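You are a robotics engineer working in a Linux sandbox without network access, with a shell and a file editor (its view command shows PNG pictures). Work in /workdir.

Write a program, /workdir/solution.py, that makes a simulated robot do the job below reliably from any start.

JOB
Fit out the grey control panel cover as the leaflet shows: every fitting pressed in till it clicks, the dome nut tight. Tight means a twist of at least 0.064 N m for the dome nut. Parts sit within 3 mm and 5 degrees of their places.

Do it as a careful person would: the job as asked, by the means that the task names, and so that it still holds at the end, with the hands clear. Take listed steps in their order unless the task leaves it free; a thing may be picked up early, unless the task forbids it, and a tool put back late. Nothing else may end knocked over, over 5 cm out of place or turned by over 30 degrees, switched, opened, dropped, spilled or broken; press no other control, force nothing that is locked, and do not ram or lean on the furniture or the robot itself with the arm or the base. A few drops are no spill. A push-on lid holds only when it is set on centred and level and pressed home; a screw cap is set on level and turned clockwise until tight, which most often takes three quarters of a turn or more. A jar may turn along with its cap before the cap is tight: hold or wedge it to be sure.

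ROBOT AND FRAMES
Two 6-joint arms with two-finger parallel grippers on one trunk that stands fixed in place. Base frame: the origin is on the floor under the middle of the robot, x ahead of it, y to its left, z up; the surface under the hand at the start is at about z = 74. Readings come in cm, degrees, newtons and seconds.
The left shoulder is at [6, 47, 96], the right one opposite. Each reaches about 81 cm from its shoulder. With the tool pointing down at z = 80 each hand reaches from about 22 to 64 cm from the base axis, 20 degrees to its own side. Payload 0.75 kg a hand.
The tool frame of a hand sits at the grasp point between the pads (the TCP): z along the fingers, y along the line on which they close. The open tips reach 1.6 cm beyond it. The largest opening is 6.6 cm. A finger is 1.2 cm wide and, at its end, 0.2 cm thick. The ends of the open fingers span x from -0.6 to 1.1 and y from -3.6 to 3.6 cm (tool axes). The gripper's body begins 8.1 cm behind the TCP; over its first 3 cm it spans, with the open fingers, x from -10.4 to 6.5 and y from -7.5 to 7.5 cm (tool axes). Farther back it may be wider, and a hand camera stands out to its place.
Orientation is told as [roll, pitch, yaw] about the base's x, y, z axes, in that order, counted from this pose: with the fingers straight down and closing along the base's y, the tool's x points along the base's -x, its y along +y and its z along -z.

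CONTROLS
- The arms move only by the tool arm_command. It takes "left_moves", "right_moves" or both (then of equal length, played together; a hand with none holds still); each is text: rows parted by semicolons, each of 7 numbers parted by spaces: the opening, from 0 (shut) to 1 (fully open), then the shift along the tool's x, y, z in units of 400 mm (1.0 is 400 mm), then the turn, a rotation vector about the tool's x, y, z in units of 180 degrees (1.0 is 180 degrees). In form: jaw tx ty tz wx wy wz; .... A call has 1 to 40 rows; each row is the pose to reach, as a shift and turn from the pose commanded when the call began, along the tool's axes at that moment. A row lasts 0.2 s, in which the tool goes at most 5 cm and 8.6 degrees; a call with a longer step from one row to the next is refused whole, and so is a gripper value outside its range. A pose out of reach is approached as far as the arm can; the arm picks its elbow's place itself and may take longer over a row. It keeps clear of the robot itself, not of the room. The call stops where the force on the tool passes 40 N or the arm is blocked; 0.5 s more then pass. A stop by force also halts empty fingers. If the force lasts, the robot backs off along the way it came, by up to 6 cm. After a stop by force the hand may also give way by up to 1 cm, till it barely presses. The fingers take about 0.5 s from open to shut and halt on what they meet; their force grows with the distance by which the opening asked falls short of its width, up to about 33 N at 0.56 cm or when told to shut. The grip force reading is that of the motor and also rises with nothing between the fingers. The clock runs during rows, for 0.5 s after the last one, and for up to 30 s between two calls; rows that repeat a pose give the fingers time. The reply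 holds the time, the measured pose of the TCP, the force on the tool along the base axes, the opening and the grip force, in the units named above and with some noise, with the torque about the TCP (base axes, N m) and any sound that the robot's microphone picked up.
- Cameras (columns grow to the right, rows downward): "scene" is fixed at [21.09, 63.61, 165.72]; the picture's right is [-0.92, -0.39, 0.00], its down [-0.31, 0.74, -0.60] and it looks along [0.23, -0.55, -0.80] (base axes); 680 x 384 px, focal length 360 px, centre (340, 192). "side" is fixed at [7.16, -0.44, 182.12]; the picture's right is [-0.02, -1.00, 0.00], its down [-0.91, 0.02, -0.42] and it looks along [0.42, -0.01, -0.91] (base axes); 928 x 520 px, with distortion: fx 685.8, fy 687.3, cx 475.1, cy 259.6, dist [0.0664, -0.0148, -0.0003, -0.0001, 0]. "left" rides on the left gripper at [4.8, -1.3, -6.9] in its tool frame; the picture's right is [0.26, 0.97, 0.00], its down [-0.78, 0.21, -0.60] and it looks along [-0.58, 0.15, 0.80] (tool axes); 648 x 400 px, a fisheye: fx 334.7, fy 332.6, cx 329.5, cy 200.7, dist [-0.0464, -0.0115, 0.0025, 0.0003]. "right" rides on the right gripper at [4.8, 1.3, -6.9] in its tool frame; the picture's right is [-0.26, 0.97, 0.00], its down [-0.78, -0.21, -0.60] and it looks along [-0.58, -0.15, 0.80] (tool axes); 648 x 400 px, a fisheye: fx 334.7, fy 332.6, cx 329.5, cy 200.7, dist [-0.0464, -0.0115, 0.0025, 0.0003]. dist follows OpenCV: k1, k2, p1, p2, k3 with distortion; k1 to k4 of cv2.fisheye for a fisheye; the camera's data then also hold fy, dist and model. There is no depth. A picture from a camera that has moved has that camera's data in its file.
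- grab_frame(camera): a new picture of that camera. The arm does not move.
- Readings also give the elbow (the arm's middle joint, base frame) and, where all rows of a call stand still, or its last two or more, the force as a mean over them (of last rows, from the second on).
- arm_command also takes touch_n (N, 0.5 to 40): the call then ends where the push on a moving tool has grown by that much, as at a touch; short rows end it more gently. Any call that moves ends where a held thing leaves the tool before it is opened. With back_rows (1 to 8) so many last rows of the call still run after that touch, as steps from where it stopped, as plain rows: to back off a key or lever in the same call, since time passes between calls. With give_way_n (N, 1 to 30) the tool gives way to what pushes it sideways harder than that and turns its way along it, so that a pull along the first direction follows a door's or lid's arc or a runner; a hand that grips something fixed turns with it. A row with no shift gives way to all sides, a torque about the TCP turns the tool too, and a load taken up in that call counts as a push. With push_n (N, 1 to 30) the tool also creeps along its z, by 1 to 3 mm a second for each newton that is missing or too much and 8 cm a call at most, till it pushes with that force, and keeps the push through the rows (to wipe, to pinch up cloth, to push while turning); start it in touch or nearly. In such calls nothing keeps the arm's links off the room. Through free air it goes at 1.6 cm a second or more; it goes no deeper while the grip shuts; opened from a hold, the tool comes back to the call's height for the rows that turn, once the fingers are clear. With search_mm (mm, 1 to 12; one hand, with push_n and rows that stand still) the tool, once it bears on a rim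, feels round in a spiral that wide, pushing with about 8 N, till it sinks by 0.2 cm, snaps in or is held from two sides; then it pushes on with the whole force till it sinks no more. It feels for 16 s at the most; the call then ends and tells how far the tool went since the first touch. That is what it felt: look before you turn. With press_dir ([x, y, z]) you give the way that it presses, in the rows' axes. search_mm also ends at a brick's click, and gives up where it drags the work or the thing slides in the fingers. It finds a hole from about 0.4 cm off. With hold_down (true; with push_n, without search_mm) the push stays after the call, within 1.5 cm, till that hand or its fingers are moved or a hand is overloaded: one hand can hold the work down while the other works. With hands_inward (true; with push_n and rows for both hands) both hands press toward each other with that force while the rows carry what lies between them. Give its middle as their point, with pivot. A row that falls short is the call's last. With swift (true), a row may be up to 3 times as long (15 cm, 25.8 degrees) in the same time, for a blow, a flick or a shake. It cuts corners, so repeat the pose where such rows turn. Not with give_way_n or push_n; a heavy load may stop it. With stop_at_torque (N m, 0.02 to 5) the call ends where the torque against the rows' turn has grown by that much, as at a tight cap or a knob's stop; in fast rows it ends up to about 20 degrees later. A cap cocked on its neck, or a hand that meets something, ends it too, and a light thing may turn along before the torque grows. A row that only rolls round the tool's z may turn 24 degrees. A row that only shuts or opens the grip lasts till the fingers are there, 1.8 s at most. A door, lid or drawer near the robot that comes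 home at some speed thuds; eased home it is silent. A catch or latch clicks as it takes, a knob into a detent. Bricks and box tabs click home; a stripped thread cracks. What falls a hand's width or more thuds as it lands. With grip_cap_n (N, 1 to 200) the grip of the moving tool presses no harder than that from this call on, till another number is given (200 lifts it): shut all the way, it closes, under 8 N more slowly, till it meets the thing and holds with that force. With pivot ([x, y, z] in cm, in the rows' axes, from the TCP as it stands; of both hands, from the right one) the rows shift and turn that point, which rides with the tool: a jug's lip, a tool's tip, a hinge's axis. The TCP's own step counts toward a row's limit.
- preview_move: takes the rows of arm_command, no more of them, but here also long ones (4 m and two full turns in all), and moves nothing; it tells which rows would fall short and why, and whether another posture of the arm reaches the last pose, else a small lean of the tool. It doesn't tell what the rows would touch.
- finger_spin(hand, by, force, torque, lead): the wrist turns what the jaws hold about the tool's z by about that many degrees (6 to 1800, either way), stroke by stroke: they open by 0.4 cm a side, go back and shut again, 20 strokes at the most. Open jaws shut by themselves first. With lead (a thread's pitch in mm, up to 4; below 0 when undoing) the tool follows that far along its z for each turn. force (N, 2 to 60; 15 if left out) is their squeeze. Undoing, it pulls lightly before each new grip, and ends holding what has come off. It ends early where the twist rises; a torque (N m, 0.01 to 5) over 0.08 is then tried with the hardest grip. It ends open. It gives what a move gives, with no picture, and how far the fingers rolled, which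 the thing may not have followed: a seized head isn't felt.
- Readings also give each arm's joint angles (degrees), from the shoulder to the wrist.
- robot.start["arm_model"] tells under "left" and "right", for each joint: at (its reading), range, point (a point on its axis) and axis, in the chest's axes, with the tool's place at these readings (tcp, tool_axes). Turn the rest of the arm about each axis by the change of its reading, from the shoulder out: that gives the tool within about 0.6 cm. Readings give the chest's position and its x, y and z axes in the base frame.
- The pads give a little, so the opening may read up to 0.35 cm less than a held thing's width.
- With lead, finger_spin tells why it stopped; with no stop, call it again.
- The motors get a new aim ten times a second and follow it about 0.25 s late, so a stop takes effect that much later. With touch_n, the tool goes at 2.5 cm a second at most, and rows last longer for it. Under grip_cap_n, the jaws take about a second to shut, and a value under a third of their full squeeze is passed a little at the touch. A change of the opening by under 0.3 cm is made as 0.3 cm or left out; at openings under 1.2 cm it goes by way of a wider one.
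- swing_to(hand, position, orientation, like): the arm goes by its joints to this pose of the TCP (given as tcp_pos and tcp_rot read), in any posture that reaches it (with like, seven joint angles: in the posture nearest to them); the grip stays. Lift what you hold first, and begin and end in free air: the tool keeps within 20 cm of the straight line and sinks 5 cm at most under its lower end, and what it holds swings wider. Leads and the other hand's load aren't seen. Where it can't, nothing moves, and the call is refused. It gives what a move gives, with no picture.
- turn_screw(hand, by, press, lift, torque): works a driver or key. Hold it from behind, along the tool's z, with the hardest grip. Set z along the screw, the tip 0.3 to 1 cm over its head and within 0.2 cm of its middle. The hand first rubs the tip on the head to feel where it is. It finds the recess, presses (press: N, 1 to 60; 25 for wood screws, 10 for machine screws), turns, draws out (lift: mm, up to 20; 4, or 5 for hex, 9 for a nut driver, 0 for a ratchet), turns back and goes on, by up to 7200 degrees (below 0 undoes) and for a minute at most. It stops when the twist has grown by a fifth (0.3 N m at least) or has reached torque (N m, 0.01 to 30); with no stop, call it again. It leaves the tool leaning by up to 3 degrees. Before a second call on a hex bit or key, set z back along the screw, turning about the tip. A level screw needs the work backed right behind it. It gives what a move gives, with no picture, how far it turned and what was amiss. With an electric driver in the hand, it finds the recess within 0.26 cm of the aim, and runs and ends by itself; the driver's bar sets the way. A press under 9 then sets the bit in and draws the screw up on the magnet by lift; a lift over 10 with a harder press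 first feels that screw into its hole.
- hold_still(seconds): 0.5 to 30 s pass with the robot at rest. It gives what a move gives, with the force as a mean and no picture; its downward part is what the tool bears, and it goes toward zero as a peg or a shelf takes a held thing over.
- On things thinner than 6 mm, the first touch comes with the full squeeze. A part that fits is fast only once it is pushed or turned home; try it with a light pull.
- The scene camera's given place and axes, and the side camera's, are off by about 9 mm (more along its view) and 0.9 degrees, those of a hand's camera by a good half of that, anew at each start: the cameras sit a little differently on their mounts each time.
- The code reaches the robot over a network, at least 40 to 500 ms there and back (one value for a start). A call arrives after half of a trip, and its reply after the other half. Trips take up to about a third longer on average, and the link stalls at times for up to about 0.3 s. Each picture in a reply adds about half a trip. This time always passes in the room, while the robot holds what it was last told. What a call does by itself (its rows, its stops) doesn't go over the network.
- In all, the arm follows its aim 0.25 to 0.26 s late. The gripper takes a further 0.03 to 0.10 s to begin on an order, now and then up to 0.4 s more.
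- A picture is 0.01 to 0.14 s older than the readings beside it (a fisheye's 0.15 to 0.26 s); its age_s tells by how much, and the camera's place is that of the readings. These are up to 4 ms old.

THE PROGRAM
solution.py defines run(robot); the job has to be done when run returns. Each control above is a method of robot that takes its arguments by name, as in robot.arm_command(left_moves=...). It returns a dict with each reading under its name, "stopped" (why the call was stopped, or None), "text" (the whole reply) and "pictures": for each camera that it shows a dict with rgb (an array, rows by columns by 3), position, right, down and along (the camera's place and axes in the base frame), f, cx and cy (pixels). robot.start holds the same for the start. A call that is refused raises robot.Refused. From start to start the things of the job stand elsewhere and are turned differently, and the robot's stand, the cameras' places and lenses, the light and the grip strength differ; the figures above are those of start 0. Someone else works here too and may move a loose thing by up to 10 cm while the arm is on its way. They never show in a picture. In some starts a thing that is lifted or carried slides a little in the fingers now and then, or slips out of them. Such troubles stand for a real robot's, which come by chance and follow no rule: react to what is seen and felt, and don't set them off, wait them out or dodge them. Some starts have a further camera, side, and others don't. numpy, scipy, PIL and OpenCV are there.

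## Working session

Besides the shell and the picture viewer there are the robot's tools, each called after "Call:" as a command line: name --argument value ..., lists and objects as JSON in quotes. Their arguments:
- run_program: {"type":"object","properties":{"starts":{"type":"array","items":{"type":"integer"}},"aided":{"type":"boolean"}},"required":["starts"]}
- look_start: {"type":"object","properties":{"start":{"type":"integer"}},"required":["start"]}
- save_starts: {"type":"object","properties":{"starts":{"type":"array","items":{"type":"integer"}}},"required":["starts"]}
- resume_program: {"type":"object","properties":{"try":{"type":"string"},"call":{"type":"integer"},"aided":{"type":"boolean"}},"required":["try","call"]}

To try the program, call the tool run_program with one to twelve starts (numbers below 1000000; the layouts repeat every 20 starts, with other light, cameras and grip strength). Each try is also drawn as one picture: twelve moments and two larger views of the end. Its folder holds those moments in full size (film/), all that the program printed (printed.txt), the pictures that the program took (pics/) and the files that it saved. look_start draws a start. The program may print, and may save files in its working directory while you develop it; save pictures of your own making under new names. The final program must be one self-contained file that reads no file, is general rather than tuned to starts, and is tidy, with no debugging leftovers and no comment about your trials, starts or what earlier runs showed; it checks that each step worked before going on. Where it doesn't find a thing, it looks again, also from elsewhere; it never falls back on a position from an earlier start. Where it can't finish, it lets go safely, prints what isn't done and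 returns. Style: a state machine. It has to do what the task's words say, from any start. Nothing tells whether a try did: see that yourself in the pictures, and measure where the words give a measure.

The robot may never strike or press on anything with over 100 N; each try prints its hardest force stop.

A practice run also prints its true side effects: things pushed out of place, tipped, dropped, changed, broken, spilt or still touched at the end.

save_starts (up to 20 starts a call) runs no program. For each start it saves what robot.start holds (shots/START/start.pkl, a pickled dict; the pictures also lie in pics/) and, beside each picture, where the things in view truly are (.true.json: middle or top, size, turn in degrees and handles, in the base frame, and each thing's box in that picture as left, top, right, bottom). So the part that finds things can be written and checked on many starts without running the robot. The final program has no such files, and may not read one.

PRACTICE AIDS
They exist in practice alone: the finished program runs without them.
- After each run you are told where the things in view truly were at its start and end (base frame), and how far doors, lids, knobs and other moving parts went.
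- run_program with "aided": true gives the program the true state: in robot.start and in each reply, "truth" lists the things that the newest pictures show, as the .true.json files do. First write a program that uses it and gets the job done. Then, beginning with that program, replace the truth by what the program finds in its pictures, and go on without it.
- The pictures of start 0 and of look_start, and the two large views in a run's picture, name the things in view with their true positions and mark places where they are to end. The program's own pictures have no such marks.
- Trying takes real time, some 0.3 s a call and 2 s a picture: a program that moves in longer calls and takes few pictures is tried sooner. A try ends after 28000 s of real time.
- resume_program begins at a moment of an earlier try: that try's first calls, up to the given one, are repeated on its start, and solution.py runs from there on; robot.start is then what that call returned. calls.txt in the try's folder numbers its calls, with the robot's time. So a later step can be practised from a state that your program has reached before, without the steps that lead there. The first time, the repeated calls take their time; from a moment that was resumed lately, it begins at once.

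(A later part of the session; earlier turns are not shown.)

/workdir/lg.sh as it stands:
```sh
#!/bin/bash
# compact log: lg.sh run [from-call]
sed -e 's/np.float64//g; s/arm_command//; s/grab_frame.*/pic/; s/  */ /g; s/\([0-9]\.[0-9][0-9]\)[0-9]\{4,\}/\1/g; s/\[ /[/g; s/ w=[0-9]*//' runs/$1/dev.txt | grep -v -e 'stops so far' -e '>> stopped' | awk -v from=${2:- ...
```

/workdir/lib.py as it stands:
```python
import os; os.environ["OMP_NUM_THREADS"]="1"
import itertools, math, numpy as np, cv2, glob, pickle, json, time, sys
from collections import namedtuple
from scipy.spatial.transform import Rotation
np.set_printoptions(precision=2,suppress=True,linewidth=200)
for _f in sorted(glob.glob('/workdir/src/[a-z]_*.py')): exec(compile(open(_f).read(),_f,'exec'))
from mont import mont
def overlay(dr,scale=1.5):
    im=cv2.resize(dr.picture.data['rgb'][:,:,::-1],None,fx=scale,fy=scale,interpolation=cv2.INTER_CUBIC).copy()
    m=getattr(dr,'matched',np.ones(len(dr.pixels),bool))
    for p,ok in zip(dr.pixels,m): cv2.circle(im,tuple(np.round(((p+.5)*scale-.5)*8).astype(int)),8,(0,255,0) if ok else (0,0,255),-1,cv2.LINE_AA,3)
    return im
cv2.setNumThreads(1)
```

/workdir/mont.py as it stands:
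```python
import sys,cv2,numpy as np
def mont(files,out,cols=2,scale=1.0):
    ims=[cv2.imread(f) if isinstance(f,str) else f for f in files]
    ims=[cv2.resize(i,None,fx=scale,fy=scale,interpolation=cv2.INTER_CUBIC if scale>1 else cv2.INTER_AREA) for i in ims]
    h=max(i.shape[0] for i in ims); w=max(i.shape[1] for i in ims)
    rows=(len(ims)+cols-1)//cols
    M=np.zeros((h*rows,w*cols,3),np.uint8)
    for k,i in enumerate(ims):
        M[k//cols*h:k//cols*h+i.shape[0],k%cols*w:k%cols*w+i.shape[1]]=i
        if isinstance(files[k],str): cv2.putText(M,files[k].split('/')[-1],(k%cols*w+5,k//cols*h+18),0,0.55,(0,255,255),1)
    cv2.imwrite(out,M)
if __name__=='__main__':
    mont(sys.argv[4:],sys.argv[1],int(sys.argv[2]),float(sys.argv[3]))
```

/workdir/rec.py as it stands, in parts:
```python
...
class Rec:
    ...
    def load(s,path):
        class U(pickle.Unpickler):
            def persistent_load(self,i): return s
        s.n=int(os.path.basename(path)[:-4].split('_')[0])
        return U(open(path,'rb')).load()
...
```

View /workdir/v/a.png

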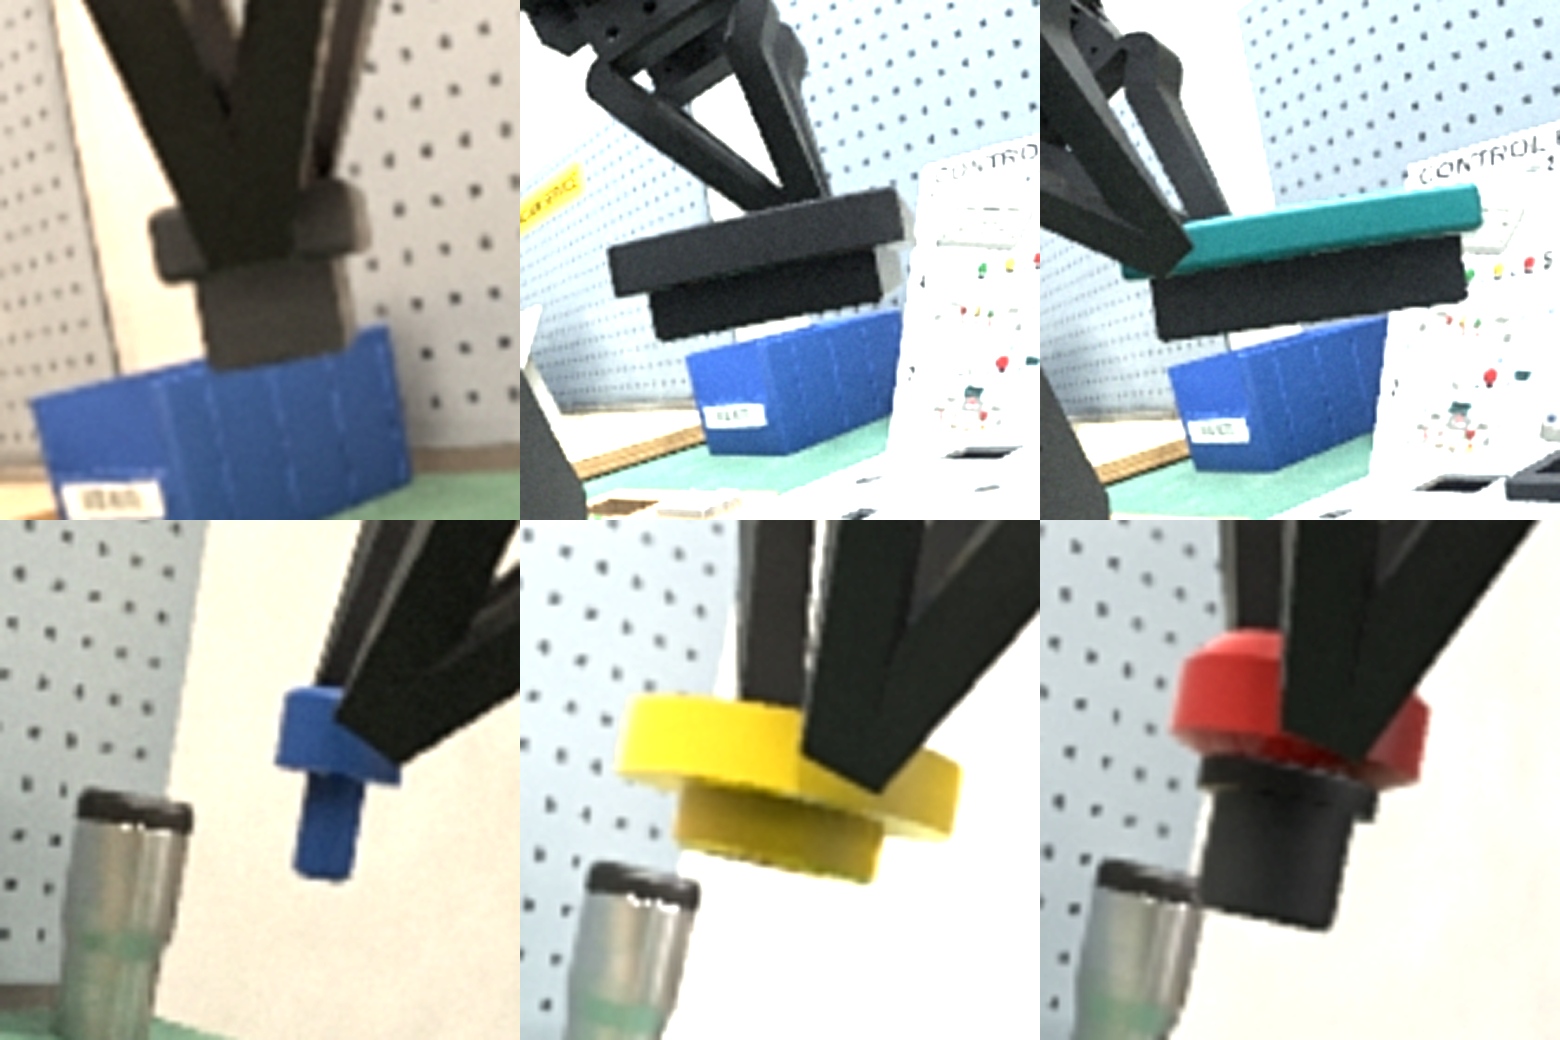

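```bash
cd /workdir && export OMP_NUM_THREADS=1 && cat pmodel.py; ls runs/008_start6/film; python3 - <<'E'
from lib import *
def crop(f,box=(230,60,490,320),s=2):
    im=cv2.imread(f); return cv2.resize(np.clip(im[box[1]:box[3],box[0]:box[2]]*1.3,0,255).astype(np.uint8),None,fx=s,fy=s,interpolation=cv2.INTER_CUBIC)
P=lambda s,side:sorted(glob.glob('runs/008_start%d/pics/*_%s.png'%(s,side)))
print([[os.path.basename(x) for x in P(s,side)] for s,side in((0,'left'),(3,'left'),(3,'right'),(4,'right'))])
ims=[crop(P(6,'left')[-1]),crop(P(0,'left')[2]),crop(P(0,'left')[3]),crop(P(3,'left')[4],(230,60,490,320)),crop(P(4,'right')[-2],(200,60,460,320)),crop(P(3,'right')[-2],(200,60,460,320))]
cv2.imwrite('v/a.png',np.vstack([np.hstack(ims[:3]),np.hstack(ims[3:])]))
E
```

```text
# parametric model for offline measuring
import numpy as np, cv2, math
from scipy.spatial.transform import Rotation
exec(open('/workdir/src/a_geom.py').read())
class Patch:
    def __init__(s,shapes,colour,trust=1.0): s.shapes=shapes; s.colour=colour; s.trust=trust
COLOURS={'table':(95,120,88),'cover':(215,195,175),'skirt':(140,125,112),'board':(195,150,105),'board side':(110,80,50),'dark':(45,28,15),
 'blue':(70,105,170),'blue side':(45,72,125),'white':(245,228,210),'white side':(160,142,125),'black':(50,45,45),'black side':(35,30,28),
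 'red':(200,45,40),'red side':(150,35,25),'yellow':(235,190,40),'yellow side':(175,130,15),'green':(50,135,55),'orange':(240,125,50),'orange side':(170,80,25),
 'grey':(105,98,95),'grey side':(75,68,65),'teal':(50,135,125),'teal side':(35,100,90),'glass':(45,55,50),'steel':(240,222,205),'steel side':(150,130,110),'finger':(35,32,28)}
exec(open('/workdir/src/c_vision.py').read())
def disc(z,r,n=28,ph=0):
    a=np.linspace(0,2*np.pi,n,endpoint=False)+ph; r=r*(1+(np.pi/n)**2/3 if n>8 else 1); return np.column_stack([r*np.cos(a),r*np.sin(a),np.full(n,z)])
def rect(z,a,b,c=0.0):
    if c==0: return np.array([[a,b,z],[-a,b,z],[-a,-b,z],[a,-b,z]],float)
    out=[]
    for k,(sx,sy) in enumerate(((1,1),(-1,1),(-1,-1),(1,-1))):
        for t in np.linspace(0,np.pi/2,5 if c>0.5 else 3)+k*np.pi/2: out.append([sx*(a-c)+c*np.cos(t),sy*(b-c)+c*np.sin(t),z])
    return np.array(out)
def at(p,z): q=p.copy(); q[:,2]=z; return q
def block(top,z0,col,tr=1.0): return [Patch([np.vstack([top,at(top,z0)])],col+' side',0.6*tr),Patch([top],col,tr)]
def bore(top,z0,col='dark',tr=1.0): return [Patch([top,at(top,z0)],col,tr)]
P0=dict(rv_r=.8,rv_h=1.2,gm_r=1.35,gm_h=1.2,gm_i=.5,lp_r=.93,lp_h=1.2,lp_t=1.8,ky_a=1.2,ky_b=1.6,ky_h=1.2,kc_a=.75,kc_b=1.15,kc_h=1.5,
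 gl_a=1.3,gl_h=1.1,gl_r=.78,gl_t=2.1,gl_i=.4,gr_a=2.0,gr_b=2.8,gr_h=1.2,gs_a=1.3,gs_b=2.1,gs_w=.15,bz_a=2.8,bz_b=4.5,bz_h=1.2,bi_a=1.65,bi_b=3.3,
 co_r=2.2,co_h=1.1,co_i=.9,st_r=1.65,st_z=.5,st_h=1.6,st_t=1.9,ds_a=2.1,ds_b=3.8,ds_h=1.0,dg_a=1.55,dg_b=3.25,nt_R=1.4,nt_h=1.5,nt_r=1.2,nt_t=2.1,nt_i=.37,nt_ph=0.0,
 L_x0=-20.3,L_x1=4.0,L_y0=-4.4,L_y1=16.5,R_x0=-20.3,R_x1=4.0,R_y0=-16.5,R_y1=4.4,b_c=1.0,nut_x=-15.0,nut_y=12.3,stop_x=-15.5,stop_y=-11.9,disp_x=0.0,disp_y=-10.7,
 c_a=10.5,c_b=17.5,c_c=2.0,c_t=.3,h_rx=7.9,h_ry=15.0,h_rr=.45,h_gx=5.44,h_gy=9.6,h_ga=1.6,h_gb=2.4,h_dx=5.44,h_da=2.17,h_db=3.95,h_mx=0.0,h_my=13.6,h_mr=.95,h_lx=-.6,h_ly=4.55,h_lr=.75,
 h_nx=-5.25,h_ny=9.05,h_na=.9,h_kx=-6.25,h_ky=2.6,h_ka=.85,h_kb=1.25,h_cx=-5.25,h_cy=-9.1,h_cr=1.35)
def dome(r,z0,h,t):
    return np.vstack([disc(z0,r)]+[disc(h+(t-h)*np.sin(a),r*np.cos(a)) for a in np.radians([0,20,40,60,78])])
def part(kind,p,col=None):
    g=lambda *k:[p[x] for x in k]
    if kind=='rivet': return block(disc(p['rv_h'],p['rv_r']),0,'blue')
    if kind=='grommet': return block(disc(p['gm_h'],p['gm_r']),0,'black')
    if kind=='lamp': return [Patch([dome(p['lp_r'],0.3,p['lp_h'],p['lp_t'])],col)]
    if kind=='key': return block(rect(*g('ky_h','ky_a','ky_b'),.12),0,'black')+block(rect(*g('kc_h','kc_a','kc_b'),.1),p['ky_h'],'orange')
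    if kind=='gland': return block(rect(*g('gl_h','gl_a','gl_a'),.15),0,'grey')+block(disc(*g('gl_t','gl_r')),p['gl_h'],'grey',.5)+[Patch([disc(*g('gl_t','gl_i'))],'black side',.3)]
    if kind=='grille': return block(rect(*g('gr_h','gr_a','gr_b'),.1),0,'white')+[Patch([rect(p['gr_h'],p['gs_w'],p['gs_b'])+(k*(p['gs_a']-p['gs_w'])/2,0,0)],'black side',.5) for k in (-2,-1,0,1,2)]
    if kind=='bezel': return block(rect(*g('bz_h','bz_a','bz_b'),.3),0,'black')+bore(rect(*g('bz_h','bi_a','bi_b')),-.8,'board side')
    if kind=='collar': return block(disc(*g('co_h','co_r')),0,'yellow')+[Patch([disc(*g('co_h','co_i'))],'yellow side')]+bore(disc(*g('co_h','co_i')),-.6)
    if kind=='stop': return [Patch([np.vstack([disc(p['st_z'],p['st_r']),disc(p['st_h'],p['st_r'])])],'red side'),Patch([np.vstack([disc(p['st_h'],p['st_r']),disc(p['st_h']+.75*(p['st_t']-p['st_h']),.5*p['st_r'])])],'red')]
    if kind=='display': return block(rect(*g('ds_h','ds_a','ds_b'),.15),0,'teal')+[Patch([rect(*g('ds_h','dg_a','dg_b'))],'glass')]
    if kind=='nut': return [Patch([np.vstack([disc(0,p['nt_R'],6,p['nt_ph']),disc(p['nt_h'],p['nt_R'],6,p['nt_ph']),disc(p['nt_t'],p['nt_r'])])],'steel side',.5),Patch([disc(*g('nt_t','nt_r'))],'steel'),Patch([disc(*g('nt_t','nt_i'))],'board side')]
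def moved(patches,x,y): return [Patch([s+(x,y,0) for s in q.shapes],q.colour,q.trust) for q in patches]
def board(side,p,eye=None):
    s=side[0].upper(); x0,x1,y0,y1=[p[s+k] for k in ('_x0','_x1','_y0','_y1')]
    out=moved(block(rect(0,(x1-x0)/2,(y1-y0)/2,p['b_c']),-2,'board',.5),(x0+x1)/2,(y0+y1)/2)
    if side=='left': L=[('grille',0,0),('bezel',0,10.5),('lamp',-7,-1.5,'yellow'),('lamp',-7,4,'green'),('grommet',-7,11),('key',-12.3,-.5),('gland',-12.7,6),('rivet',-17.3,-1),('rivet',-17.5,4),('nut',p['nut_x'],p['nut_y'])]
    else: L=[('grille',0,0),('display',p['disp_x'],p['disp_y']),('lamp',-7,1.5,'red'),('grommet',-7,-4.5),('collar',-8,-12.2),('key',-12.3,.5),('stop',p['stop_x'],p['stop_y']),('rivet',-17.3,1),('rivet',-17.3,-4)]
    if eye is not None: L.sort(key=lambda e:-round(np.hypot(*(np.array({'nut':(-15,12.3),'stop':(-15.5,-11.9),'display':(0,-10.7)}.get(e[0],e[1:3]))-eye[:2])),3))
    for e in L: out+=moved(part(e[0],p,*e[3:]),e[1],e[2])
    return out
def cover(p):
    out=[Patch([rect(0,p['c_a'],p['c_b'],p['c_c'])],'cover',.2)]; t=-p['c_t']
    def h(top,x,y): out.extend(moved(bore(top,t),x,y))
    for s in (1,-1):
        for sx in (1,-1): h(disc(0,p['h_rr']),sx*p['h_rx'],s*p['h_ry'])
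        h(rect(0,p['h_ga'],p['h_gb']),p['h_gx'],s*p['h_gy']); h(disc(0,p['h_mr']),p['h_mx'],s*p['h_my']); h(disc(0,p['h_lr']),p['h_lx'],s*p['h_ly']); h(rect(0,p['h_ka'],p['h_kb']),p['h_kx'],s*p['h_ky'])
    h(disc(0,p['h_lr']),p['h_lx'],0); h(rect(0,p['h_da'],p['h_db']),p['h_dx'],0); h(rect(0,p['h_na'],p['h_na']),p['h_nx'],p['h_ny']); h(disc(0,p['h_cr']),p['h_cx'],p['h_cy'])
    return out
FM={'left':[[(212,116),(212,152),(105,400),(0,400),(0,174),(100,138)],[(433,168),(418,198),(440,400),(648,400),(648,310),(580,286)]]}
FM['right']=[[(657-x,y) for x,y in poly] for poly in FM['left']]
def crude_masks(h): return [(np.array(p,float),8) for p in FM[h]]
def overlay(dr,scale=1.5):
    im=cv2.resize(dr.picture.data['rgb'][:,:,::-1],None,fx=scale,fy=scale,interpolation=cv2.INTER_CUBIC).copy()
    m=getattr(dr,'matched',np.ones(len(dr.pixels),bool))
    for p,ok in zip(dr.pixels,m): cv2.circle(im,tuple(np.round(((p+.5)*scale-.5)*8).astype(int)),8,(0,255,0) if ok else (0,0,255),-1,cv2.LINE_AA,3)
    return im
00_0s.png
01_0s.png
02_7s.png
03_7s.png
04_7s.png
05_14s.png
06_14s.png
07_20s.png
08_20s.png
09_20s.png
10_21s.png
11_21s.png
[['000_left.png', '004_left.png', '008_left.png', '021_left.png', '026_left.png', '031_left.png', '036_left.png'], ['000_left.png', '004_left.png', '022_left.png', '025_left.png', '030_left.png', '035_left.png', '040_left.png', '051_left.png'], ['000_right.png', '005_right.png', '008_right.png', '013_right.png', '056_right.png', '062_right.png', '072_right.png'], ['000_right.png', '005_right.png', '008_right.png', '020_right.png', '025_right.png', '030_right.png', '044_right.png', '047_right.png', '059_right.png', '069_right.png']]
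```

View /workdir/v/a.png

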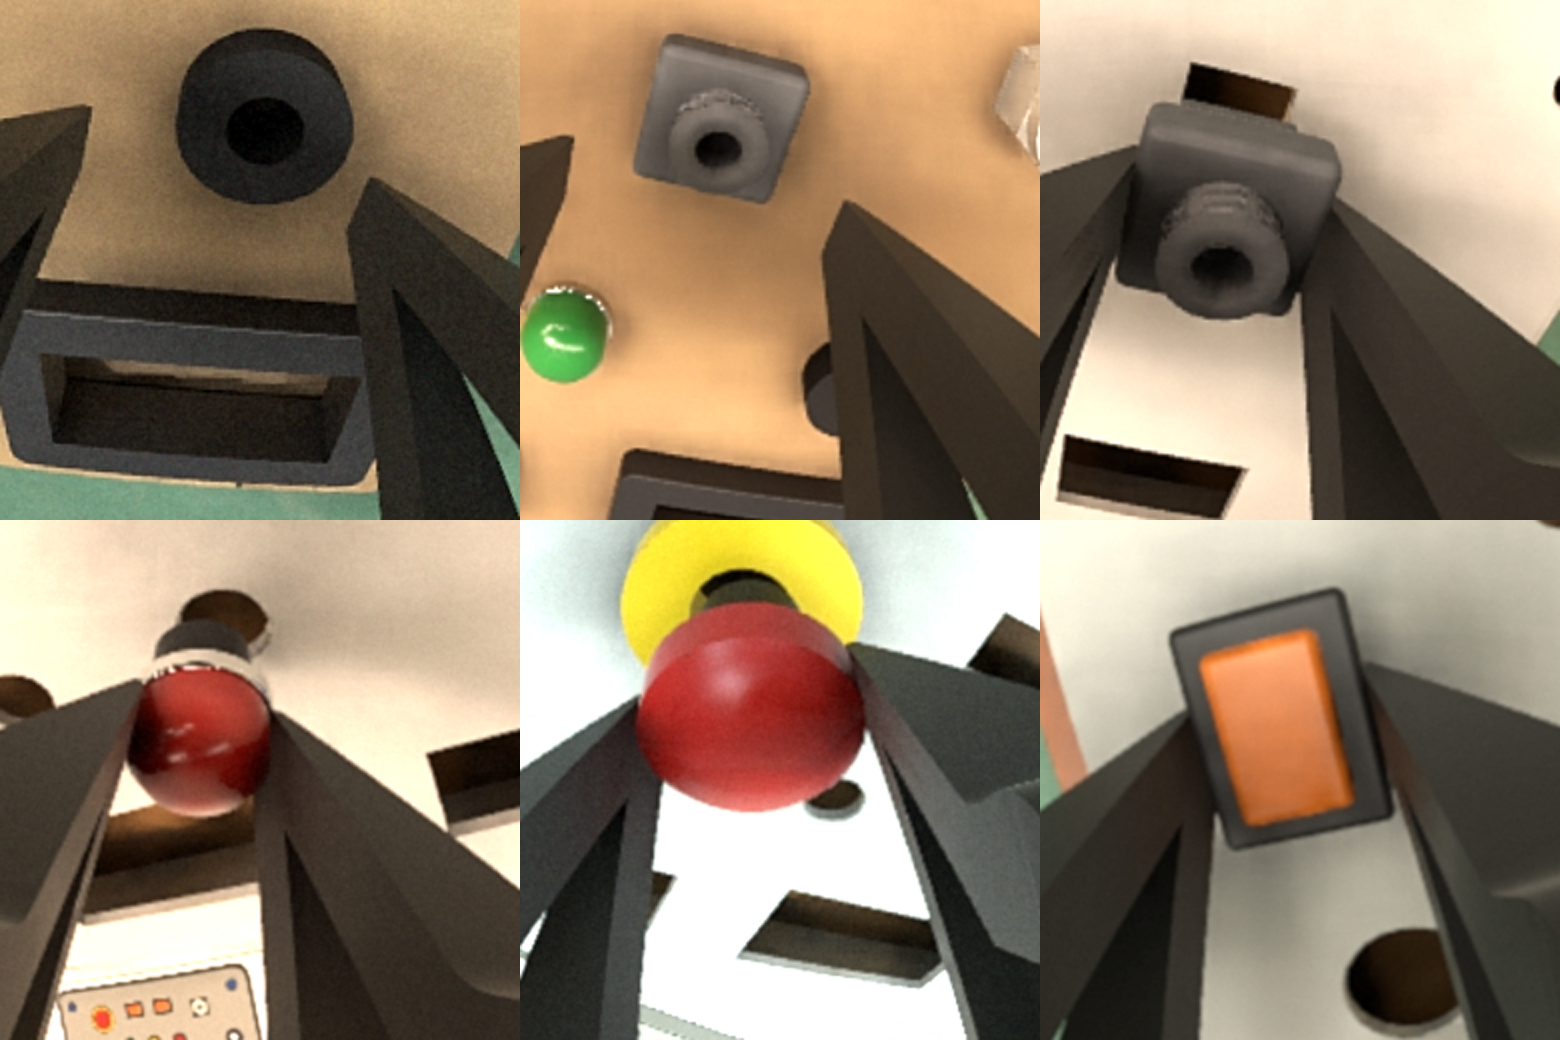

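```bash
cd /workdir && export OMP_NUM_THREADS=1 && python3 - <<'E'
from lib import *
def tr(run,name):
    h=pickle.load(open('runs/%s/hist.pkl'%run,'rb'))
    for n,call,kw,rep in h:
        for t in rep.get('truth',[]):
            if name in t.get('name',t.get('what','')): print(n,call,{k:v for k,v in t.items() if k not in('box','name','what')})
h=pickle.load(open('runs/008_start4/hist.pkl','rb')); print(h[34][3]['truth'][:2]); print(h[30][3]['text'])
tr('008_start4','collar'); tr('008_start1','bezel')
E
```

```text
[{'name': 'stop collar', 'centre': [48.2, -3.9, 79.2], 'size': [4.4, 4.4, 1.7], 'yaw': -50.0, 'tilt': 0, 'foot_top_z': [78.4, 80.1]}, {'name': 'display bezel', 'centre': [48.1, 43.9, 76.2], 'size': [9.0, 5.6, 2.0], 'yaw': -77.0, 'tilt': 0, 'foot_top_z': [75.2, 77.2]}]
time_s: 59.7
left_tcp_pos: [39.79, 36.34, 90.9]
left_tcp_rot: [1.0, 1.8, -17.6]
left_ft_force: [-1.7, -0.5, 1.2]
left_mean force: [-1.25, -0.06, 1.42]
left_wrist_torque: [0.05, 0.02, 0.02]
left_gripper_width: 6.61
left_grasp_force: 0.0
left_joint angles: [18.1, 7.1, 0.0, 111.1, -1.1, 63.7, 1.0]
left_elbow: [15.1, 44.01, 125.01]
right_tcp_pos: [48.09, -4.34, 81.04]
right_tcp_rot: [2.3, -15.0, 37.3]
right_ft_force: [1.1, 2.0, 30.5]
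right_mean force: [2.52, 2.73, 30.23]
right_wrist_torque: [0.47, -0.27, 0.06]
right_gripper_width: 4.27
right_grasp_force: 33.1
right_joint angles: [45.3, 49.5, 0.0, 61.3, 0.3, 54.1, 7.5]
right_elbow: [24.8, -28.01, 110.99]
right joints allow a turn about the tool's z of: [160.0, -180.0]
chest position: [-0.04, 0.04, 96.0]
chest axes: [[1.0, 0.0, 0.0003], [0.0, 1.0, -0.0002], [-0.0003, 0.0002, 1.0]]
1 arm_command {'centre': [50.2, -37.4, 76.2], 'size': [4.4, 4.4, 1.7], 'yaw': -80.0, 'tilt': 0, 'foot_top_z': [75.4, 77.1]}
2 arm_command {'centre': [50.2, -37.4, 76.2], 'size': [4.4, 4.4, 1.7], 'yaw': -80.0, 'tilt': 0, 'foot_top_z': [75.4, 77.1]}
3 grab_frame {'centre': [50.2, -37.4, 76.2], 'size': [4.4, 4.4, 1.7], 'yaw': -80.0, 'tilt': 0, 'foot_top_z': [75.4, 77.1]}
4 grab_frame {'centre': [50.2, -37.4, 76.2], 'size': [4.4, 4.4, 1.7], 'yaw': -80.0, 'tilt': 0, 'foot_top_z': [75.4, 77.1]}
5 arm_command {'centre': [50.2, -37.4, 76.2], 'size': [4.4, 4.4, 1.7], 'yaw': -80.0, 'tilt': 0, 'foot_top_z': [75.4, 77.1]}
6 grab_frame {'centre': [50.2, -37.4, 76.2], 'size': [4.4, 4.4, 1.7], 'yaw': -80.0, 'tilt': 0, 'foot_top_z': [75.4, 77.1]}
7 arm_command {'centre': [50.2, -37.4, 76.2], 'size': [4.4, 4.4, 1.7], 'yaw': -80.0, 'tilt': 0, 'foot_top_z': [75.4, 77.1]}
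8 arm_command {'centre': [50.2, -37.4, 76.3], 'size': [4.4, 4.4, 1.7], 'yaw': -79.0, 'tilt': 0, 'foot_top_z': [75.4, 77.1]}
9 arm_command {'centre': [37.9, -1.6, 91.2], 'size': [4.4, 4.4, 1.7], 'yaw': -40.0, 'tilt': 1, 'foot_top_z': [90.3, 92.1]}
10 arm_command {'centre': [37.9, -1.7, 91.0], 'size': [4.4, 4.4, 1.7], 'yaw': -40.0, 'tilt': 1, 'foot_top_z': [90.1, 91.9]}
11 grab_frame {'centre': [37.9, -1.7, 91.0], 'size': [4.4, 4.4, 1.7], 'yaw': -40.0, 'tilt': 1, 'foot_top_z': [90.1, 91.9]}
12 arm_command {'centre': [37.9, -1.7, 91.0], 'size': [4.4, 4.4, 1.7], 'yaw': -40.0, 'tilt': 1, 'foot_top_z': [90.1, 91.9]}
13 arm_command {'centre': [37.8, -1.7, 90.9], 'size': [4.4, 4.4, 1.7], 'yaw': -40.0, 'tilt': 1, 'foot_top_z': [90.0, 91.8]}
14 arm_command {'centre': [48.0, -4.1, 81.0], 'size': [4.4, 4.4, 1.7], 'yaw': -50.0, 'tilt': 1, 'foot_top_z': [80.1, 81.9]}
15 grab_frame {'centre': [48.0, -4.1, 81.0], 'size': [4.4, 4.4, 1.7], 'yaw': -50.0, 'tilt': 1, 'foot_top_z': [80.1, 81.9]}
16 arm_command {'centre': [48.2, -4.0, 80.3], 'size': [4.4, 4.4, 1.7], 'yaw': -50.0, 'tilt': 0, 'foot_top_z': [79.5, 81.2]}
17 arm_command {'centre': [48.2, -3.8, 79.9], 'size': [4.4, 4.4, 1.7], 'yaw': -50.0, 'tilt': 1, 'foot_top_z': [79.0, 80.8]}
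18 arm_command {'centre': [48.1, -3.9, 80.9], 'size': [4.4, 4.4, 1.7], 'yaw': -50.0, 'tilt': 0, 'foot_top_z': [80.0, 81.7]}
19 grab_frame {'centre': [48.1, -3.9, 80.9], 'size': [4.4, 4.4, 1.7], 'yaw': -50.0, 'tilt': 0, 'foot_top_z': [80.0, 81.7]}
20 arm_command {'centre': [48.2, -3.9, 80.3], 'size': [4.4, 4.4, 1.7], 'yaw': -49.0, 'tilt': 1, 'foot_top_z': [79.4, 81.1]}
21 arm_command {'centre': [48.2, -3.9, 79.9], 'size': [4.4, 4.4, 1.7], 'yaw': -50.0, 'tilt': 1, 'foot_top_z': [79.0, 80.8]}
22 arm_command {'centre': [48.4, -3.8, 81.1], 'size': [4.4, 4.4, 1.7], 'yaw': -50.0, 'tilt': 1, 'foot_top_z': [80.2, 82.0]}
23 grab_frame {'centre': [48.4, -3.8, 81.1], 'size': [4.4, 4.4, 1.7], 'yaw': -50.0, 'tilt': 1, 'foot_top_z': [80.2, 82.0]}
24 arm_command {'centre': [48.1, -4.0, 80.2], 'size': [4.4, 4.4, 1.7], 'yaw': -50.0, 'tilt': 0, 'foot_top_z': [79.4, 81.1]}
25 arm_command {'centre': [48.2, -3.9, 79.3], 'size': [4.4, 4.4, 1.7], 'yaw': -50.0, 'tilt': 0, 'foot_top_z': [78.4, 80.1]}
26 arm_command {'centre': [48.2, -3.9, 79.3], 'size': [4.4, 4.4, 1.7], 'yaw': -50.0, 'tilt': 0, 'foot_top_z': [78.4, 80.1]}
27 arm_command {'centre': [48.2, -3.9, 79.3], 'size': [4.4, 4.4, 1.7], 'yaw': -50.0, 'tilt': 0, 'foot_top_z': [78.4, 80.1]}
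28 arm_command {'centre': [48.2, -3.9, 79.2], 'size': [4.4, 4.4, 1.7], 'yaw': -50.0, 'tilt': 0, 'foot_top_z': [78.4, 80.1]}
29 arm_command {'centre': [48.2, -3.9, 79.2], 'size': [4.4, 4.4, 1.7], 'yaw': -50.0, 'tilt': 0, 'foot_top_z': [78.4, 80.1]}
30 arm_command {'centre': [48.2, -3.9, 79.2], 'size': [4.4, 4.4, 1.7], 'yaw': -50.0, 'tilt': 0, 'foot_top_z': [78.4, 80.1]}
31 arm_command {'centre': [48.1, -4.0, 79.2], 'size': [4.4, 4.4, 1.7], 'yaw': -51.0, 'tilt': 0, 'foot_top_z': [78.4, 80.1]}
32 arm_command {'centre': [48.2, -3.9, 79.3], 'size': [4.4, 4.4, 1.7], 'yaw': -50.0, 'tilt': 0, 'foot_top_z': [78.4, 80.1]}
33 arm_command {'centre': [48.2, -3.9, 79.2], 'size': [4.4, 4.4, 1.7], 'yaw': -50.0, 'tilt': 0, 'foot_top_z': [78.4, 80.1]}
34 arm_command {'centre': [48.2, -3.9, 79.2], 'size': [4.4, 4.4, 1.7], 'yaw': -50.0, 'tilt': 0, 'foot_top_z': [78.4, 80.1]}
35 grab_frame {'centre': [48.2, -3.9, 79.2], 'size': [4.4, 4.4, 1.7], 'yaw': -50.0, 'tilt': 0, 'foot_top_z': [78.4, 80.1]}
36 arm_command {'centre': [48.2, -3.9, 79.2], 'size': [4.4, 4.4, 1.7], 'yaw': -50.0, 'tilt': 0, 'foot_top_z': [78.4, 80.1]}
37 grab_frame {'centre': [48.2, -3.9, 79.2], 'size': [4.4, 4.4, 1.7], 'yaw': -50.0, 'tilt': 0, 'foot_top_z': [78.4, 80.1]}
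38 arm_command {'centre': [48.2, -3.9, 79.2], 'size': [4.4, 4.4, 1.7], 'yaw': -50.0, 'tilt': 0, 'foot_top_z': [78.4, 80.1]}
39 arm_command {'centre': [48.2, -3.9, 79.2], 'size': [4.4, 4.4, 1.7], 'yaw': -50.0, 'tilt': 0, 'foot_top_z': [78.4, 80.1]}
40 arm_command {'centre': [48.2, -3.9, 79.2], 'size': [4.4, 4.4, 1.7], 'yaw': -50.0, 'tilt': 0, 'foot_top_z': [78.4, 80.1]}
41 arm_command {'centre': [48.2, -3.9, 79.2], 'size': [4.4, 4.4, 1.7], 'yaw': -50.0, 'tilt': 0, 'foot_top_z': [78.4, 80.1]}
42 grab_frame {'centre': [48.2, -3.9, 79.2], 'size': [4.4, 4.4, 1.7], 'yaw': -50.0, 'tilt': 0, 'foot_top_z': [78.4, 80.1]}
43 arm_command {'centre': [48.2, -3.9, 79.2], 'size': [4.4, 4.4, 1.7], 'yaw': -50.0, 'tilt': 0, 'foot_top_z': [78.4, 80.1]}
44 arm_command {'centre': [48.2, -3.9, 79.2], 'size': [4.4, 4.4, 1.7], 'yaw': -50.0, 'tilt': 0, 'foot_top_z': [78.4, 80.1]}
45 arm_command {'centre': [48.2, -3.9, 79.2], 'size': [4.4, 4.4, 1.7], 'yaw': -50.0, 'tilt': 0, 'foot_top_z': [78.4, 80.1]}
46 grab_frame {'centre': [48.2, -3.9, 79.2], 'size': [4.4, 4.4, 1.7], 'yaw': -50.0, 'tilt': 0, 'foot_top_z': [78.4, 80.1]}
47 arm_command {'centre': [48.2, -3.9, 79.2], 'size': [4.4, 4.4, 1.7], 'yaw': -50.0, 'tilt': 0, 'foot_top_z': [78.4, 80.1]}
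48 arm_command {'centre': [48.0, -4.0, 79.2], 'size': [4.4, 4.4, 1.7], 'yaw': -47.0, 'tilt': 0, 'foot_top_z': [78.4, 80.1]}
49 arm_command {'centre': [48.0, -4.0, 79.2], 'size': [4.4, 4.4, 1.7], 'yaw': -47.0, 'tilt': 0, 'foot_top_z': [78.4, 80.1]}
50 arm_command {'centre': [48.0, -4.0, 79.2], 'size': [4.4, 4.4, 1.7], 'yaw': -47.0, 'tilt': 0, 'foot_top_z': [78.4, 80.1]}
51 arm_command {'centre': [48.0, -4.0, 79.2], 'size': [4.4, 4.4, 1.7], 'yaw': -47.0, 'tilt': 0, 'foot_top_z': [78.4, 80.1]}
52 arm_command {'centre': [48.0, -4.0, 79.2], 'size': [4.4, 4.4, 1.7], 'yaw': -47.0, 'tilt': 0, 'foot_top_z': [78.4, 80.1]}
53 arm_command {'centre': [48.0, -4.0, 79.2], 'size': [4.4, 4.4, 1.7], 'yaw': -47.0, 'tilt': 0, 'foot_top_z': [78.4, 80.1]}
54 grab_frame {'centre': [48.0, -4.0, 79.2], 'size': [4.4, 4.4, 1.7], 'yaw': -47.0, 'tilt': 0, 'foot_top_z': [78.4, 80.1]}
55 arm_command {'centre': [48.0, -4.0, 79.2], 'size': [4.4, 4.4, 1.7], 'yaw': -47.0, 'tilt': 0, 'foot_top_z': [78.4, 80.1]}
1 arm_command {'centre': [50.0, 46.8, 76.2], 'size': [9.0, 5.6, 2.0], 'yaw': -79.0, 'tilt': 0, 'foot_top_z': [75.2, 77.2]}
2 arm_command {'centre': [50.0, 46.8, 76.2], 'size': [9.0, 5.6, 2.0], 'yaw': -79.0, 'tilt': 0, 'foot_top_z': [75.2, 77.2]}
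3 grab_frame {'centre': [50.0, 46.8, 76.2], 'size': [9.0, 5.6, 2.0], 'yaw': -79.0, 'tilt': 0, 'foot_top_z': [75.2, 77.2]}
4 grab_frame {'centre': [50.0, 46.8, 76.2], 'size': [9.0, 5.6, 2.0], 'yaw': -79.0, 'tilt': 0, 'foot_top_z': [75.2, 77.2]}
5 arm_command {'centre': [50.0, 46.8, 76.2], 'size': [9.0, 5.6, 2.0], 'yaw': -79.0, 'tilt': 0, 'foot_top_z': [75.2, 77.2]}
6 arm_command {'centre': [50.0, 46.8, 76.2], 'size': [9.0, 5.6, 2.0], 'yaw': -79.0, 'tilt': 0, 'foot_top_z': [75.2, 77.2]}
7 grab_frame {'centre': [50.0, 46.8, 76.2], 'size': [9.0, 5.6, 2.0], 'yaw': -79.0, 'tilt': 0, 'foot_top_z': [75.2, 77.2]}
8 arm_command {'centre': [50.0, 46.8, 76.2], 'size': [9.0, 5.6, 2.0], 'yaw': -79.0, 'tilt': 0, 'foot_top_z': [75.2, 77.2]}
9 arm_command {'centre': [50.0, 46.8, 76.2], 'size': [9.0, 5.6, 2.0], 'yaw': -79.0, 'tilt': 0, 'foot_top_z': [75.2, 77.2]}
10 arm_command {'centre': [50.0, 46.8, 76.2], 'size': [9.0, 5.6, 2.0], 'yaw': -79.0, 'tilt': 0, 'foot_top_z': [75.2, 77.2]}
11 arm_command {'centre': [50.0, 46.7, 76.2], 'size': [9.0, 5.6, 2.0], 'yaw': -79.0, 'tilt': 0, 'foot_top_z': [75.2, 77.2]}
12 arm_command {'centre': [35.4, -0.3, 91.0], 'size': [9.0, 5.6, 2.0], 'yaw': -141.0, 'tilt': 1, 'foot_top_z': [89.9, 92.1]}
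13 arm_command {'centre': [35.4, -0.2, 90.8], 'size': [9.0, 5.6, 2.0], 'yaw': -141.0, 'tilt': 1, 'foot_top_z': [89.7, 91.9]}
14 grab_frame {'centre': [35.4, -0.2, 90.8], 'size': [9.0, 5.6, 2.0], 'yaw': -141.0, 'tilt': 1, 'foot_top_z': [89.7, 91.9]}
15 arm_command {'centre': [35.4, -0.2, 90.8], 'size': [9.0, 5.6, 2.0], 'yaw': -141.0, 'tilt': 2, 'foot_top_z': [89.6, 91.9]}
16 arm_command {'centre': [35.4, -0.2, 90.6], 'size': [9.0, 5.6, 2.0], 'yaw': -141.0, 'tilt': 2, 'foot_top_z': [89.5, 91.8]}
17 arm_command {'centre': [58.8, 5.0, 81.3], 'size': [9.0, 5.6, 2.0], 'yaw': -90.0, 'tilt': 1, 'foot_top_z': [80.2, 82.3]}
18 grab_frame {'centre': [58.8, 5.0, 81.3], 'size': [9.0, 5.6, 2.0], 'yaw': -90.0, 'tilt': 1, 'foot_top_z': [80.2, 82.3]}
19 arm_command {'centre': [58.7, 5.2, 80.2], 'size': [9.0, 5.6, 2.0], 'yaw': -90.0, 'tilt': 0, 'foot_top_z': [79.2, 81.2]}
20 arm_command {'centre': [58.7, 5.0, 79.4], 'size': [9.0, 5.6, 2.0], 'yaw': -90.0, 'tilt': 1, 'foot_top_z': [78.3, 80.5]}
21 arm_command {'centre': [58.7, 5.0, 79.4], 'size': [9.0, 5.6, 2.0], 'yaw': -90.0, 'tilt': 1, 'foot_top_z': [78.3, 80.4]}
22 arm_command {'centre': [58.7, 5.0, 79.3], 'size': [9.0, 5.6, 2.0], 'yaw': -90.0, 'tilt': 2, 'foot_top_z': [78.2, 80.5]}
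23 arm_command {'centre': [58.7, 5.0, 79.3], 'size': [9.0, 5.6, 2.0], 'yaw': -89.0, 'tilt': 2, 'foot_top_z': [78.2, 80.5]}
24 arm_command {'centre': [58.6, 5.0, 79.3], 'size': [9.0, 5.6, 2.0], 'yaw': -89.0, 'tilt': 2, 'foot_top_z': [78.2, 80.5]}
25 arm_command {'centre': [58.7, 5.0, 79.4], 'size': [9.0, 5.6, 2.0], 'yaw': -90.0, 'tilt': 2, 'foot_top_z': [78.3, 80.6]}
26 arm_command {'centre': [58.8, 4.9, 79.4], 'size': [9.0, 5.6, 2.0], 'yaw': -90.0, 'tilt': 1, 'foot_top_z': [78.3, 80.5]}
27 arm_command {'centre': [58.8, 4.9, 79.3], 'size': [9.0, 5.6, 2.0], 'yaw': -90.0, 'tilt': 0, 'foot_top_z': [78.3, 80.3]}
28 arm_command {'centre': [58.8, 4.9, 79.3], 'size': [9.0, 5.6, 2.0], 'yaw': -90.0, 'tilt': 0, 'foot_top_z': [78.3, 80.3]}
29 grab_frame {'centre': [58.8, 4.9, 79.3], 'size': [9.0, 5.6, 2.0], 'yaw': -90.0, 'tilt': 0, 'foot_top_z': [78.3, 80.3]}
30 arm_command {'centre': [58.8, 4.9, 79.3], 'size': [9.0, 5.6, 2.0], 'yaw': -90.0, 'tilt': 0, 'foot_top_z': [78.3, 80.3]}
31 arm_command {'centre': [58.8, 4.9, 79.3], 'size': [9.0, 5.6, 2.0], 'yaw': -90.0, 'tilt': 0, 'foot_top_z': [78.3, 80.3]}
32 grab_frame {'centre': [58.8, 4.9, 79.3], 'size': [9.0, 5.6, 2.0], 'yaw': -90.0, 'tilt': 0, 'foot_top_z': [78.3, 80.3]}
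33 arm_command {'centre': [58.8, 4.9, 79.3], 'size': [9.0, 5.6, 2.0], 'yaw': -90.0, 'tilt': 0, 'foot_top_z': [78.3, 80.3]}
34 arm_command {'centre': [58.8, 4.9, 79.3], 'size': [9.0, 5.6, 2.0], 'yaw': -90.0, 'tilt': 0, 'foot_top_z': [78.3, 80.3]}
35 arm_command {'centre': [58.8, 4.9, 79.3], 'size': [9.0, 5.6, 2.0], 'yaw': -90.0, 'tilt': 0, 'foot_top_z': [78.3, 80.3]}
36 grab_frame {'centre': [58.8, 4.9, 79.3], 'size': [9.0, 5.6, 2.0], 'yaw': -90.0, 'tilt': 0, 'foot_top_z': [78.3, 80.3]}
37 arm_command {'centre': [58.8, 4.9, 79.3], 'size': [9.0, 5.6, 2.0], 'yaw': -90.0, 'tilt': 0, 'foot_top_z': [78.3, 80.3]}
38 arm_command {'centre': [58.8, 4.9, 79.3], 'size': [9.0, 5.6, 2.0], 'yaw': -90.0, 'tilt': 0, 'foot_top_z': [78.3, 80.3]}
39 arm_command {'centre': [58.8, 4.9, 79.3], 'size': [9.0, 5.6, 2.0], 'yaw': -90.0, 'tilt': 0, 'foot_top_z': [78.3, 80.3]}
40 arm_command {'centre': [58.8, 4.9, 79.3], 'size': [9.0, 5.6, 2.0], 'yaw': -90.0, 'tilt': 0, 'foot_top_z': [78.3, 80.3]}
41 arm_command {'centre': [58.8, 4.9, 79.3], 'size': [9.0, 5.6, 2.0], 'yaw': -90.0, 'tilt': 0, 'foot_top_z': [78.3, 80.3]}
42 arm_command {'centre': [58.8, 4.9, 79.3], 'size': [9.0, 5.6, 2.0], 'yaw': -90.0, 'tilt': 0, 'foot_top_z': [78.3, 80.3]}
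43 grab_frame {'centre': [58.8, 4.9, 79.3], 'size': [9.0, 5.6, 2.0], 'yaw': -90.0, 'tilt': 0, 'foot_top_z': [78.3, 80.3]}
44 arm_command {'centre': [58.8, 4.9, 79.3], 'size': [9.0, 5.6, 2.0], 'yaw': -90.0, 'tilt': 0, 'foot_top_z': [78.3, 80.3]}
45 arm_command {'centre': [58.8, 4.9, 79.3], 'size': [9.0, 5.6, 2.0], 'yaw': -90.0, 'tilt': 0, 'foot_top_z': [78.3, 80.3]}
46 arm_command {'centre': [58.8, 4.9, 79.3], 'size': [9.0, 5.6, 2.0], 'yaw': -90.0, 'tilt': 0, 'foot_top_z': [78.3, 80.3]}
47 arm_command {'centre': [58.8, 4.9, 79.3], 'size': [9.0, 5.6, 2.0], 'yaw': -90.0, 'tilt': 0, 'foot_top_z': [78.3, 80.3]}
48 arm_command {'centre': [58.8, 4.9, 79.3], 'size': [9.0, 5.6, 2.0], 'yaw': -90.0, 'tilt': 0, 'foot_top_z': [78.3, 80.3]}
49 arm_command {'centre': [58.8, 4.9, 79.3], 'size': [9.0, 5.6, 2.0], 'yaw': -90.0, 'tilt': 0, 'foot_top_z': [78.3, 80.3]}
50 arm_command {'centre': [58.8, 4.9, 79.3], 'size': [9.0, 5.6, 2.0], 'yaw': -90.0, 'tilt': 0, 'foot_top_z': [78.3, 80.3]}
51 grab_frame {'centre': [58.8, 4.9, 79.3], 'size': [9.0, 5.6, 2.0], 'yaw': -90.0, 'tilt': 0, 'foot_top_z': [78.3, 80.3]}
52 arm_command {'centre': [58.8, 4.9, 79.3], 'size': [9.0, 5.6, 2.0], 'yaw': -90.0, 'tilt': 0, 'foot_top_z': [78.3, 80.3]}
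53 arm_command {'centre': [58.8, 4.9, 79.3], 'size': [9.0, 5.6, 2.0], 'yaw': -90.0, 'tilt': 0, 'foot_top_z': [78.3, 80.3]}
54 arm_command {'centre': [58.8, 4.9, 79.3], 'size': [9.0, 5.6, 2.0], 'yaw': -90.0, 'tilt': 0, 'foot_top_z': [78.3, 80.3]}
55 arm_command {'centre': [58.8, 4.9, 79.3], 'size': [9.0, 5.6, 2.0], 'yaw': -90.0, 'tilt': 0, 'foot_top_z': [78.3, 80.3]}
56 grab_frame {'centre': [58.8, 4.9, 79.3], 'size': [9.0, 5.6, 2.0], 'yaw': -90.0, 'tilt': 0, 'foot_top_z': [78.3, 80.3]}
57 arm_command {'centre': [58.8, 4.9, 79.3], 'size': [9.0, 5.6, 2.0], 'yaw': -90.0, 'tilt': 0, 'foot_top_z': [78.3, 80.3]}
58 arm_command {'centre': [58.7, 5.0, 79.3], 'size': [9.0, 5.6, 2.0], 'yaw': -90.0, 'tilt': 0, 'foot_top_z': [78.3, 80.3]}
59 arm_command {'centre': [58.8, 4.9, 79.3], 'size': [9.0, 5.6, 2.0], 'yaw': -90.0, 'tilt': 0, 'foot_top_z': [78.3, 80.4]}
60 arm_command {'centre': [58.8, 4.9, 79.3], 'size': [9.0, 5.6, 2.0], 'yaw': -90.0, 'tilt': 0, 'foot_top_z': [78.3, 80.3]}
61 arm_command {'centre': [58.8, 4.9, 79.3], 'size': [9.0, 5.6, 2.0], 'yaw': -90.0, 'tilt': 1, 'foot_top_z': [78.2, 80.4]}
62 arm_command {'centre': [58.7, 5.0, 79.2], 'size': [9.0, 5.6, 2.0], 'yaw': -90.0, 'tilt': 0, 'foot_top_z': [78.2, 80.2]}
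63 arm_command {'centre': [58.8, 5.0, 79.2], 'size': [9.0, 5.6, 2.0], 'yaw': -90.0, 'tilt': 0, 'foot_top_z': [78.2, 80.2]}
64 arm_command {'centre': [58.8, 5.0, 79.2], 'size': [9.0, 5.6, 2.0], 'yaw': -90.0, 'tilt': 0, 'foot_top_z': [78.2, 80.2]}
65 arm_command {'centre': [58.8, 5.0, 79.2], 'size': [9.0, 5.6, 2.0], 'yaw': -90.0, 'tilt': 0, 'foot_top_z': [78.2, 80.2]}
66 grab_frame {'centre': [58.8, 5.0, 79.2], 'size': [9.0, 5.6, 2.0], 'yaw': -90.0, 'tilt': 0, 'foot_top_z': [78.2, 80.2]}
67 arm_command {'centre': [58.8, 5.0, 79.2], 'size': [9.0, 5.6, 2.0], 'yaw': -90.0, 'tilt': 0, 'foot_top_z': [78.2, 80.2]}
```

```bash
cd /workdir && export OMP_NUM_THREADS=1 && ./lg.sh 008_start4 46 54 | cut -c1-110; python3 - <<'E'
from lib import *
h=pickle.load(open('runs/008_start4/hist.pkl','rb'))
for t in h[0][3]['truth']: print(t['name'],t['size'],t['foot_top_z'])
E
cat runs/008_start4/printed.txt | head
```

```text
#46 t=95.7 pic
 held 0.64 slid [-0.21 -0.01 -0.17 -0.04 -0.61 0. ]
 cover 0.84
 vs survey [0.05 0.04 0. 0.13 -0.06 0.15] off [0.06 0.16 1.9 -0.25 0.83 -0.37]
 == insert
#47 t=96.9 r rows 2 p[48.12, -4.15, 83.95] F[17.0, 16.9, -1.2] w3.04 g33
 above [0.09 -0.03 1.41 -0.25 -0.06 0.04]
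#48 t=98.9 r rows 7 p[48.11, -4.17, 82.95] F[1.4, 0.8, 4.8] w3.04 g33
 landed [0.05 -0.04 0.4 -0.08 0.22 -0.03] depth 0.60
 == press
#49 t=100.2 r rows 4 p[48.11, -4.19, 82.6] F[3.0, 3.5, 4.3] w3.04 g33
 home [0.05 -0.05 0.05 0.06 0.07 -0.08]
#50 t=101.6 r rows 4 p[48.12, -4.17, 82.45] F[-2.0, -1.99, 9.12] w3.04 g33
 >> heard: snap
 force 6 [0.08 -0.03 -0.09 -0.11 -0.34 -0.04]
#51 t=102.7 r rows 3 p[48.11, -4.17, 82.46] F[-5.5, -4.9, 2.9] w3.04 g33
 == release
#52 t=103.9 r rows 2 p[48.1, -4.18, 82.4] F[-2.86, -3.19, 2.32] w4.17 g0
#53 t=105.3 r rows 4 p[48.02, -4.15, 85.03] F[1.4, -0.2, -6.7] w4.17 g0
#54 t=105.3 pic
 seated 0.46 [0.02 -0. 0.03 -0.23 0.07 -0. ]
 == choose
 == finish
stop collar [4.4, 4.4, 1.7] [75.4, 77.1]
display bezel [9.0, 5.6, 2.0] [75.2, 77.2]
vent grille [5.6, 4.0, 2.0] [75.2, 77.2]
vent grille [5.6, 4.0, 2.0] [75.2, 77.2]
lamp lens [2.1, 2.1, 2.8] [75.0, 77.8]
lamp lens [2.1, 2.1, 2.8] [75.0, 77.8]
lamp lens [2.1, 2.1, 2.8] [75.0, 77.8]
push key [3.2, 2.4, 2.7] [74.9, 77.5]
push key [3.2, 2.4, 2.7] [74.9, 77.5]
rubber grommet [2.7, 2.7, 1.9] [75.3, 77.2]
rubber grommet [2.7, 2.7, 1.9] [75.3, 77.2]
cable gland [2.6, 2.6, 3.1] [75.0, 78.1]
push rivet [1.6, 1.6, 2.3] [74.9, 77.2]
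push rivet [1.6, 1.6, 2.3] [74.9, 77.2]
push rivet [1.6, 1.6, 2.3] [74.9, 77.2]
push rivet [1.6, 1.6, 2.3] [74.9, 77.2]
```

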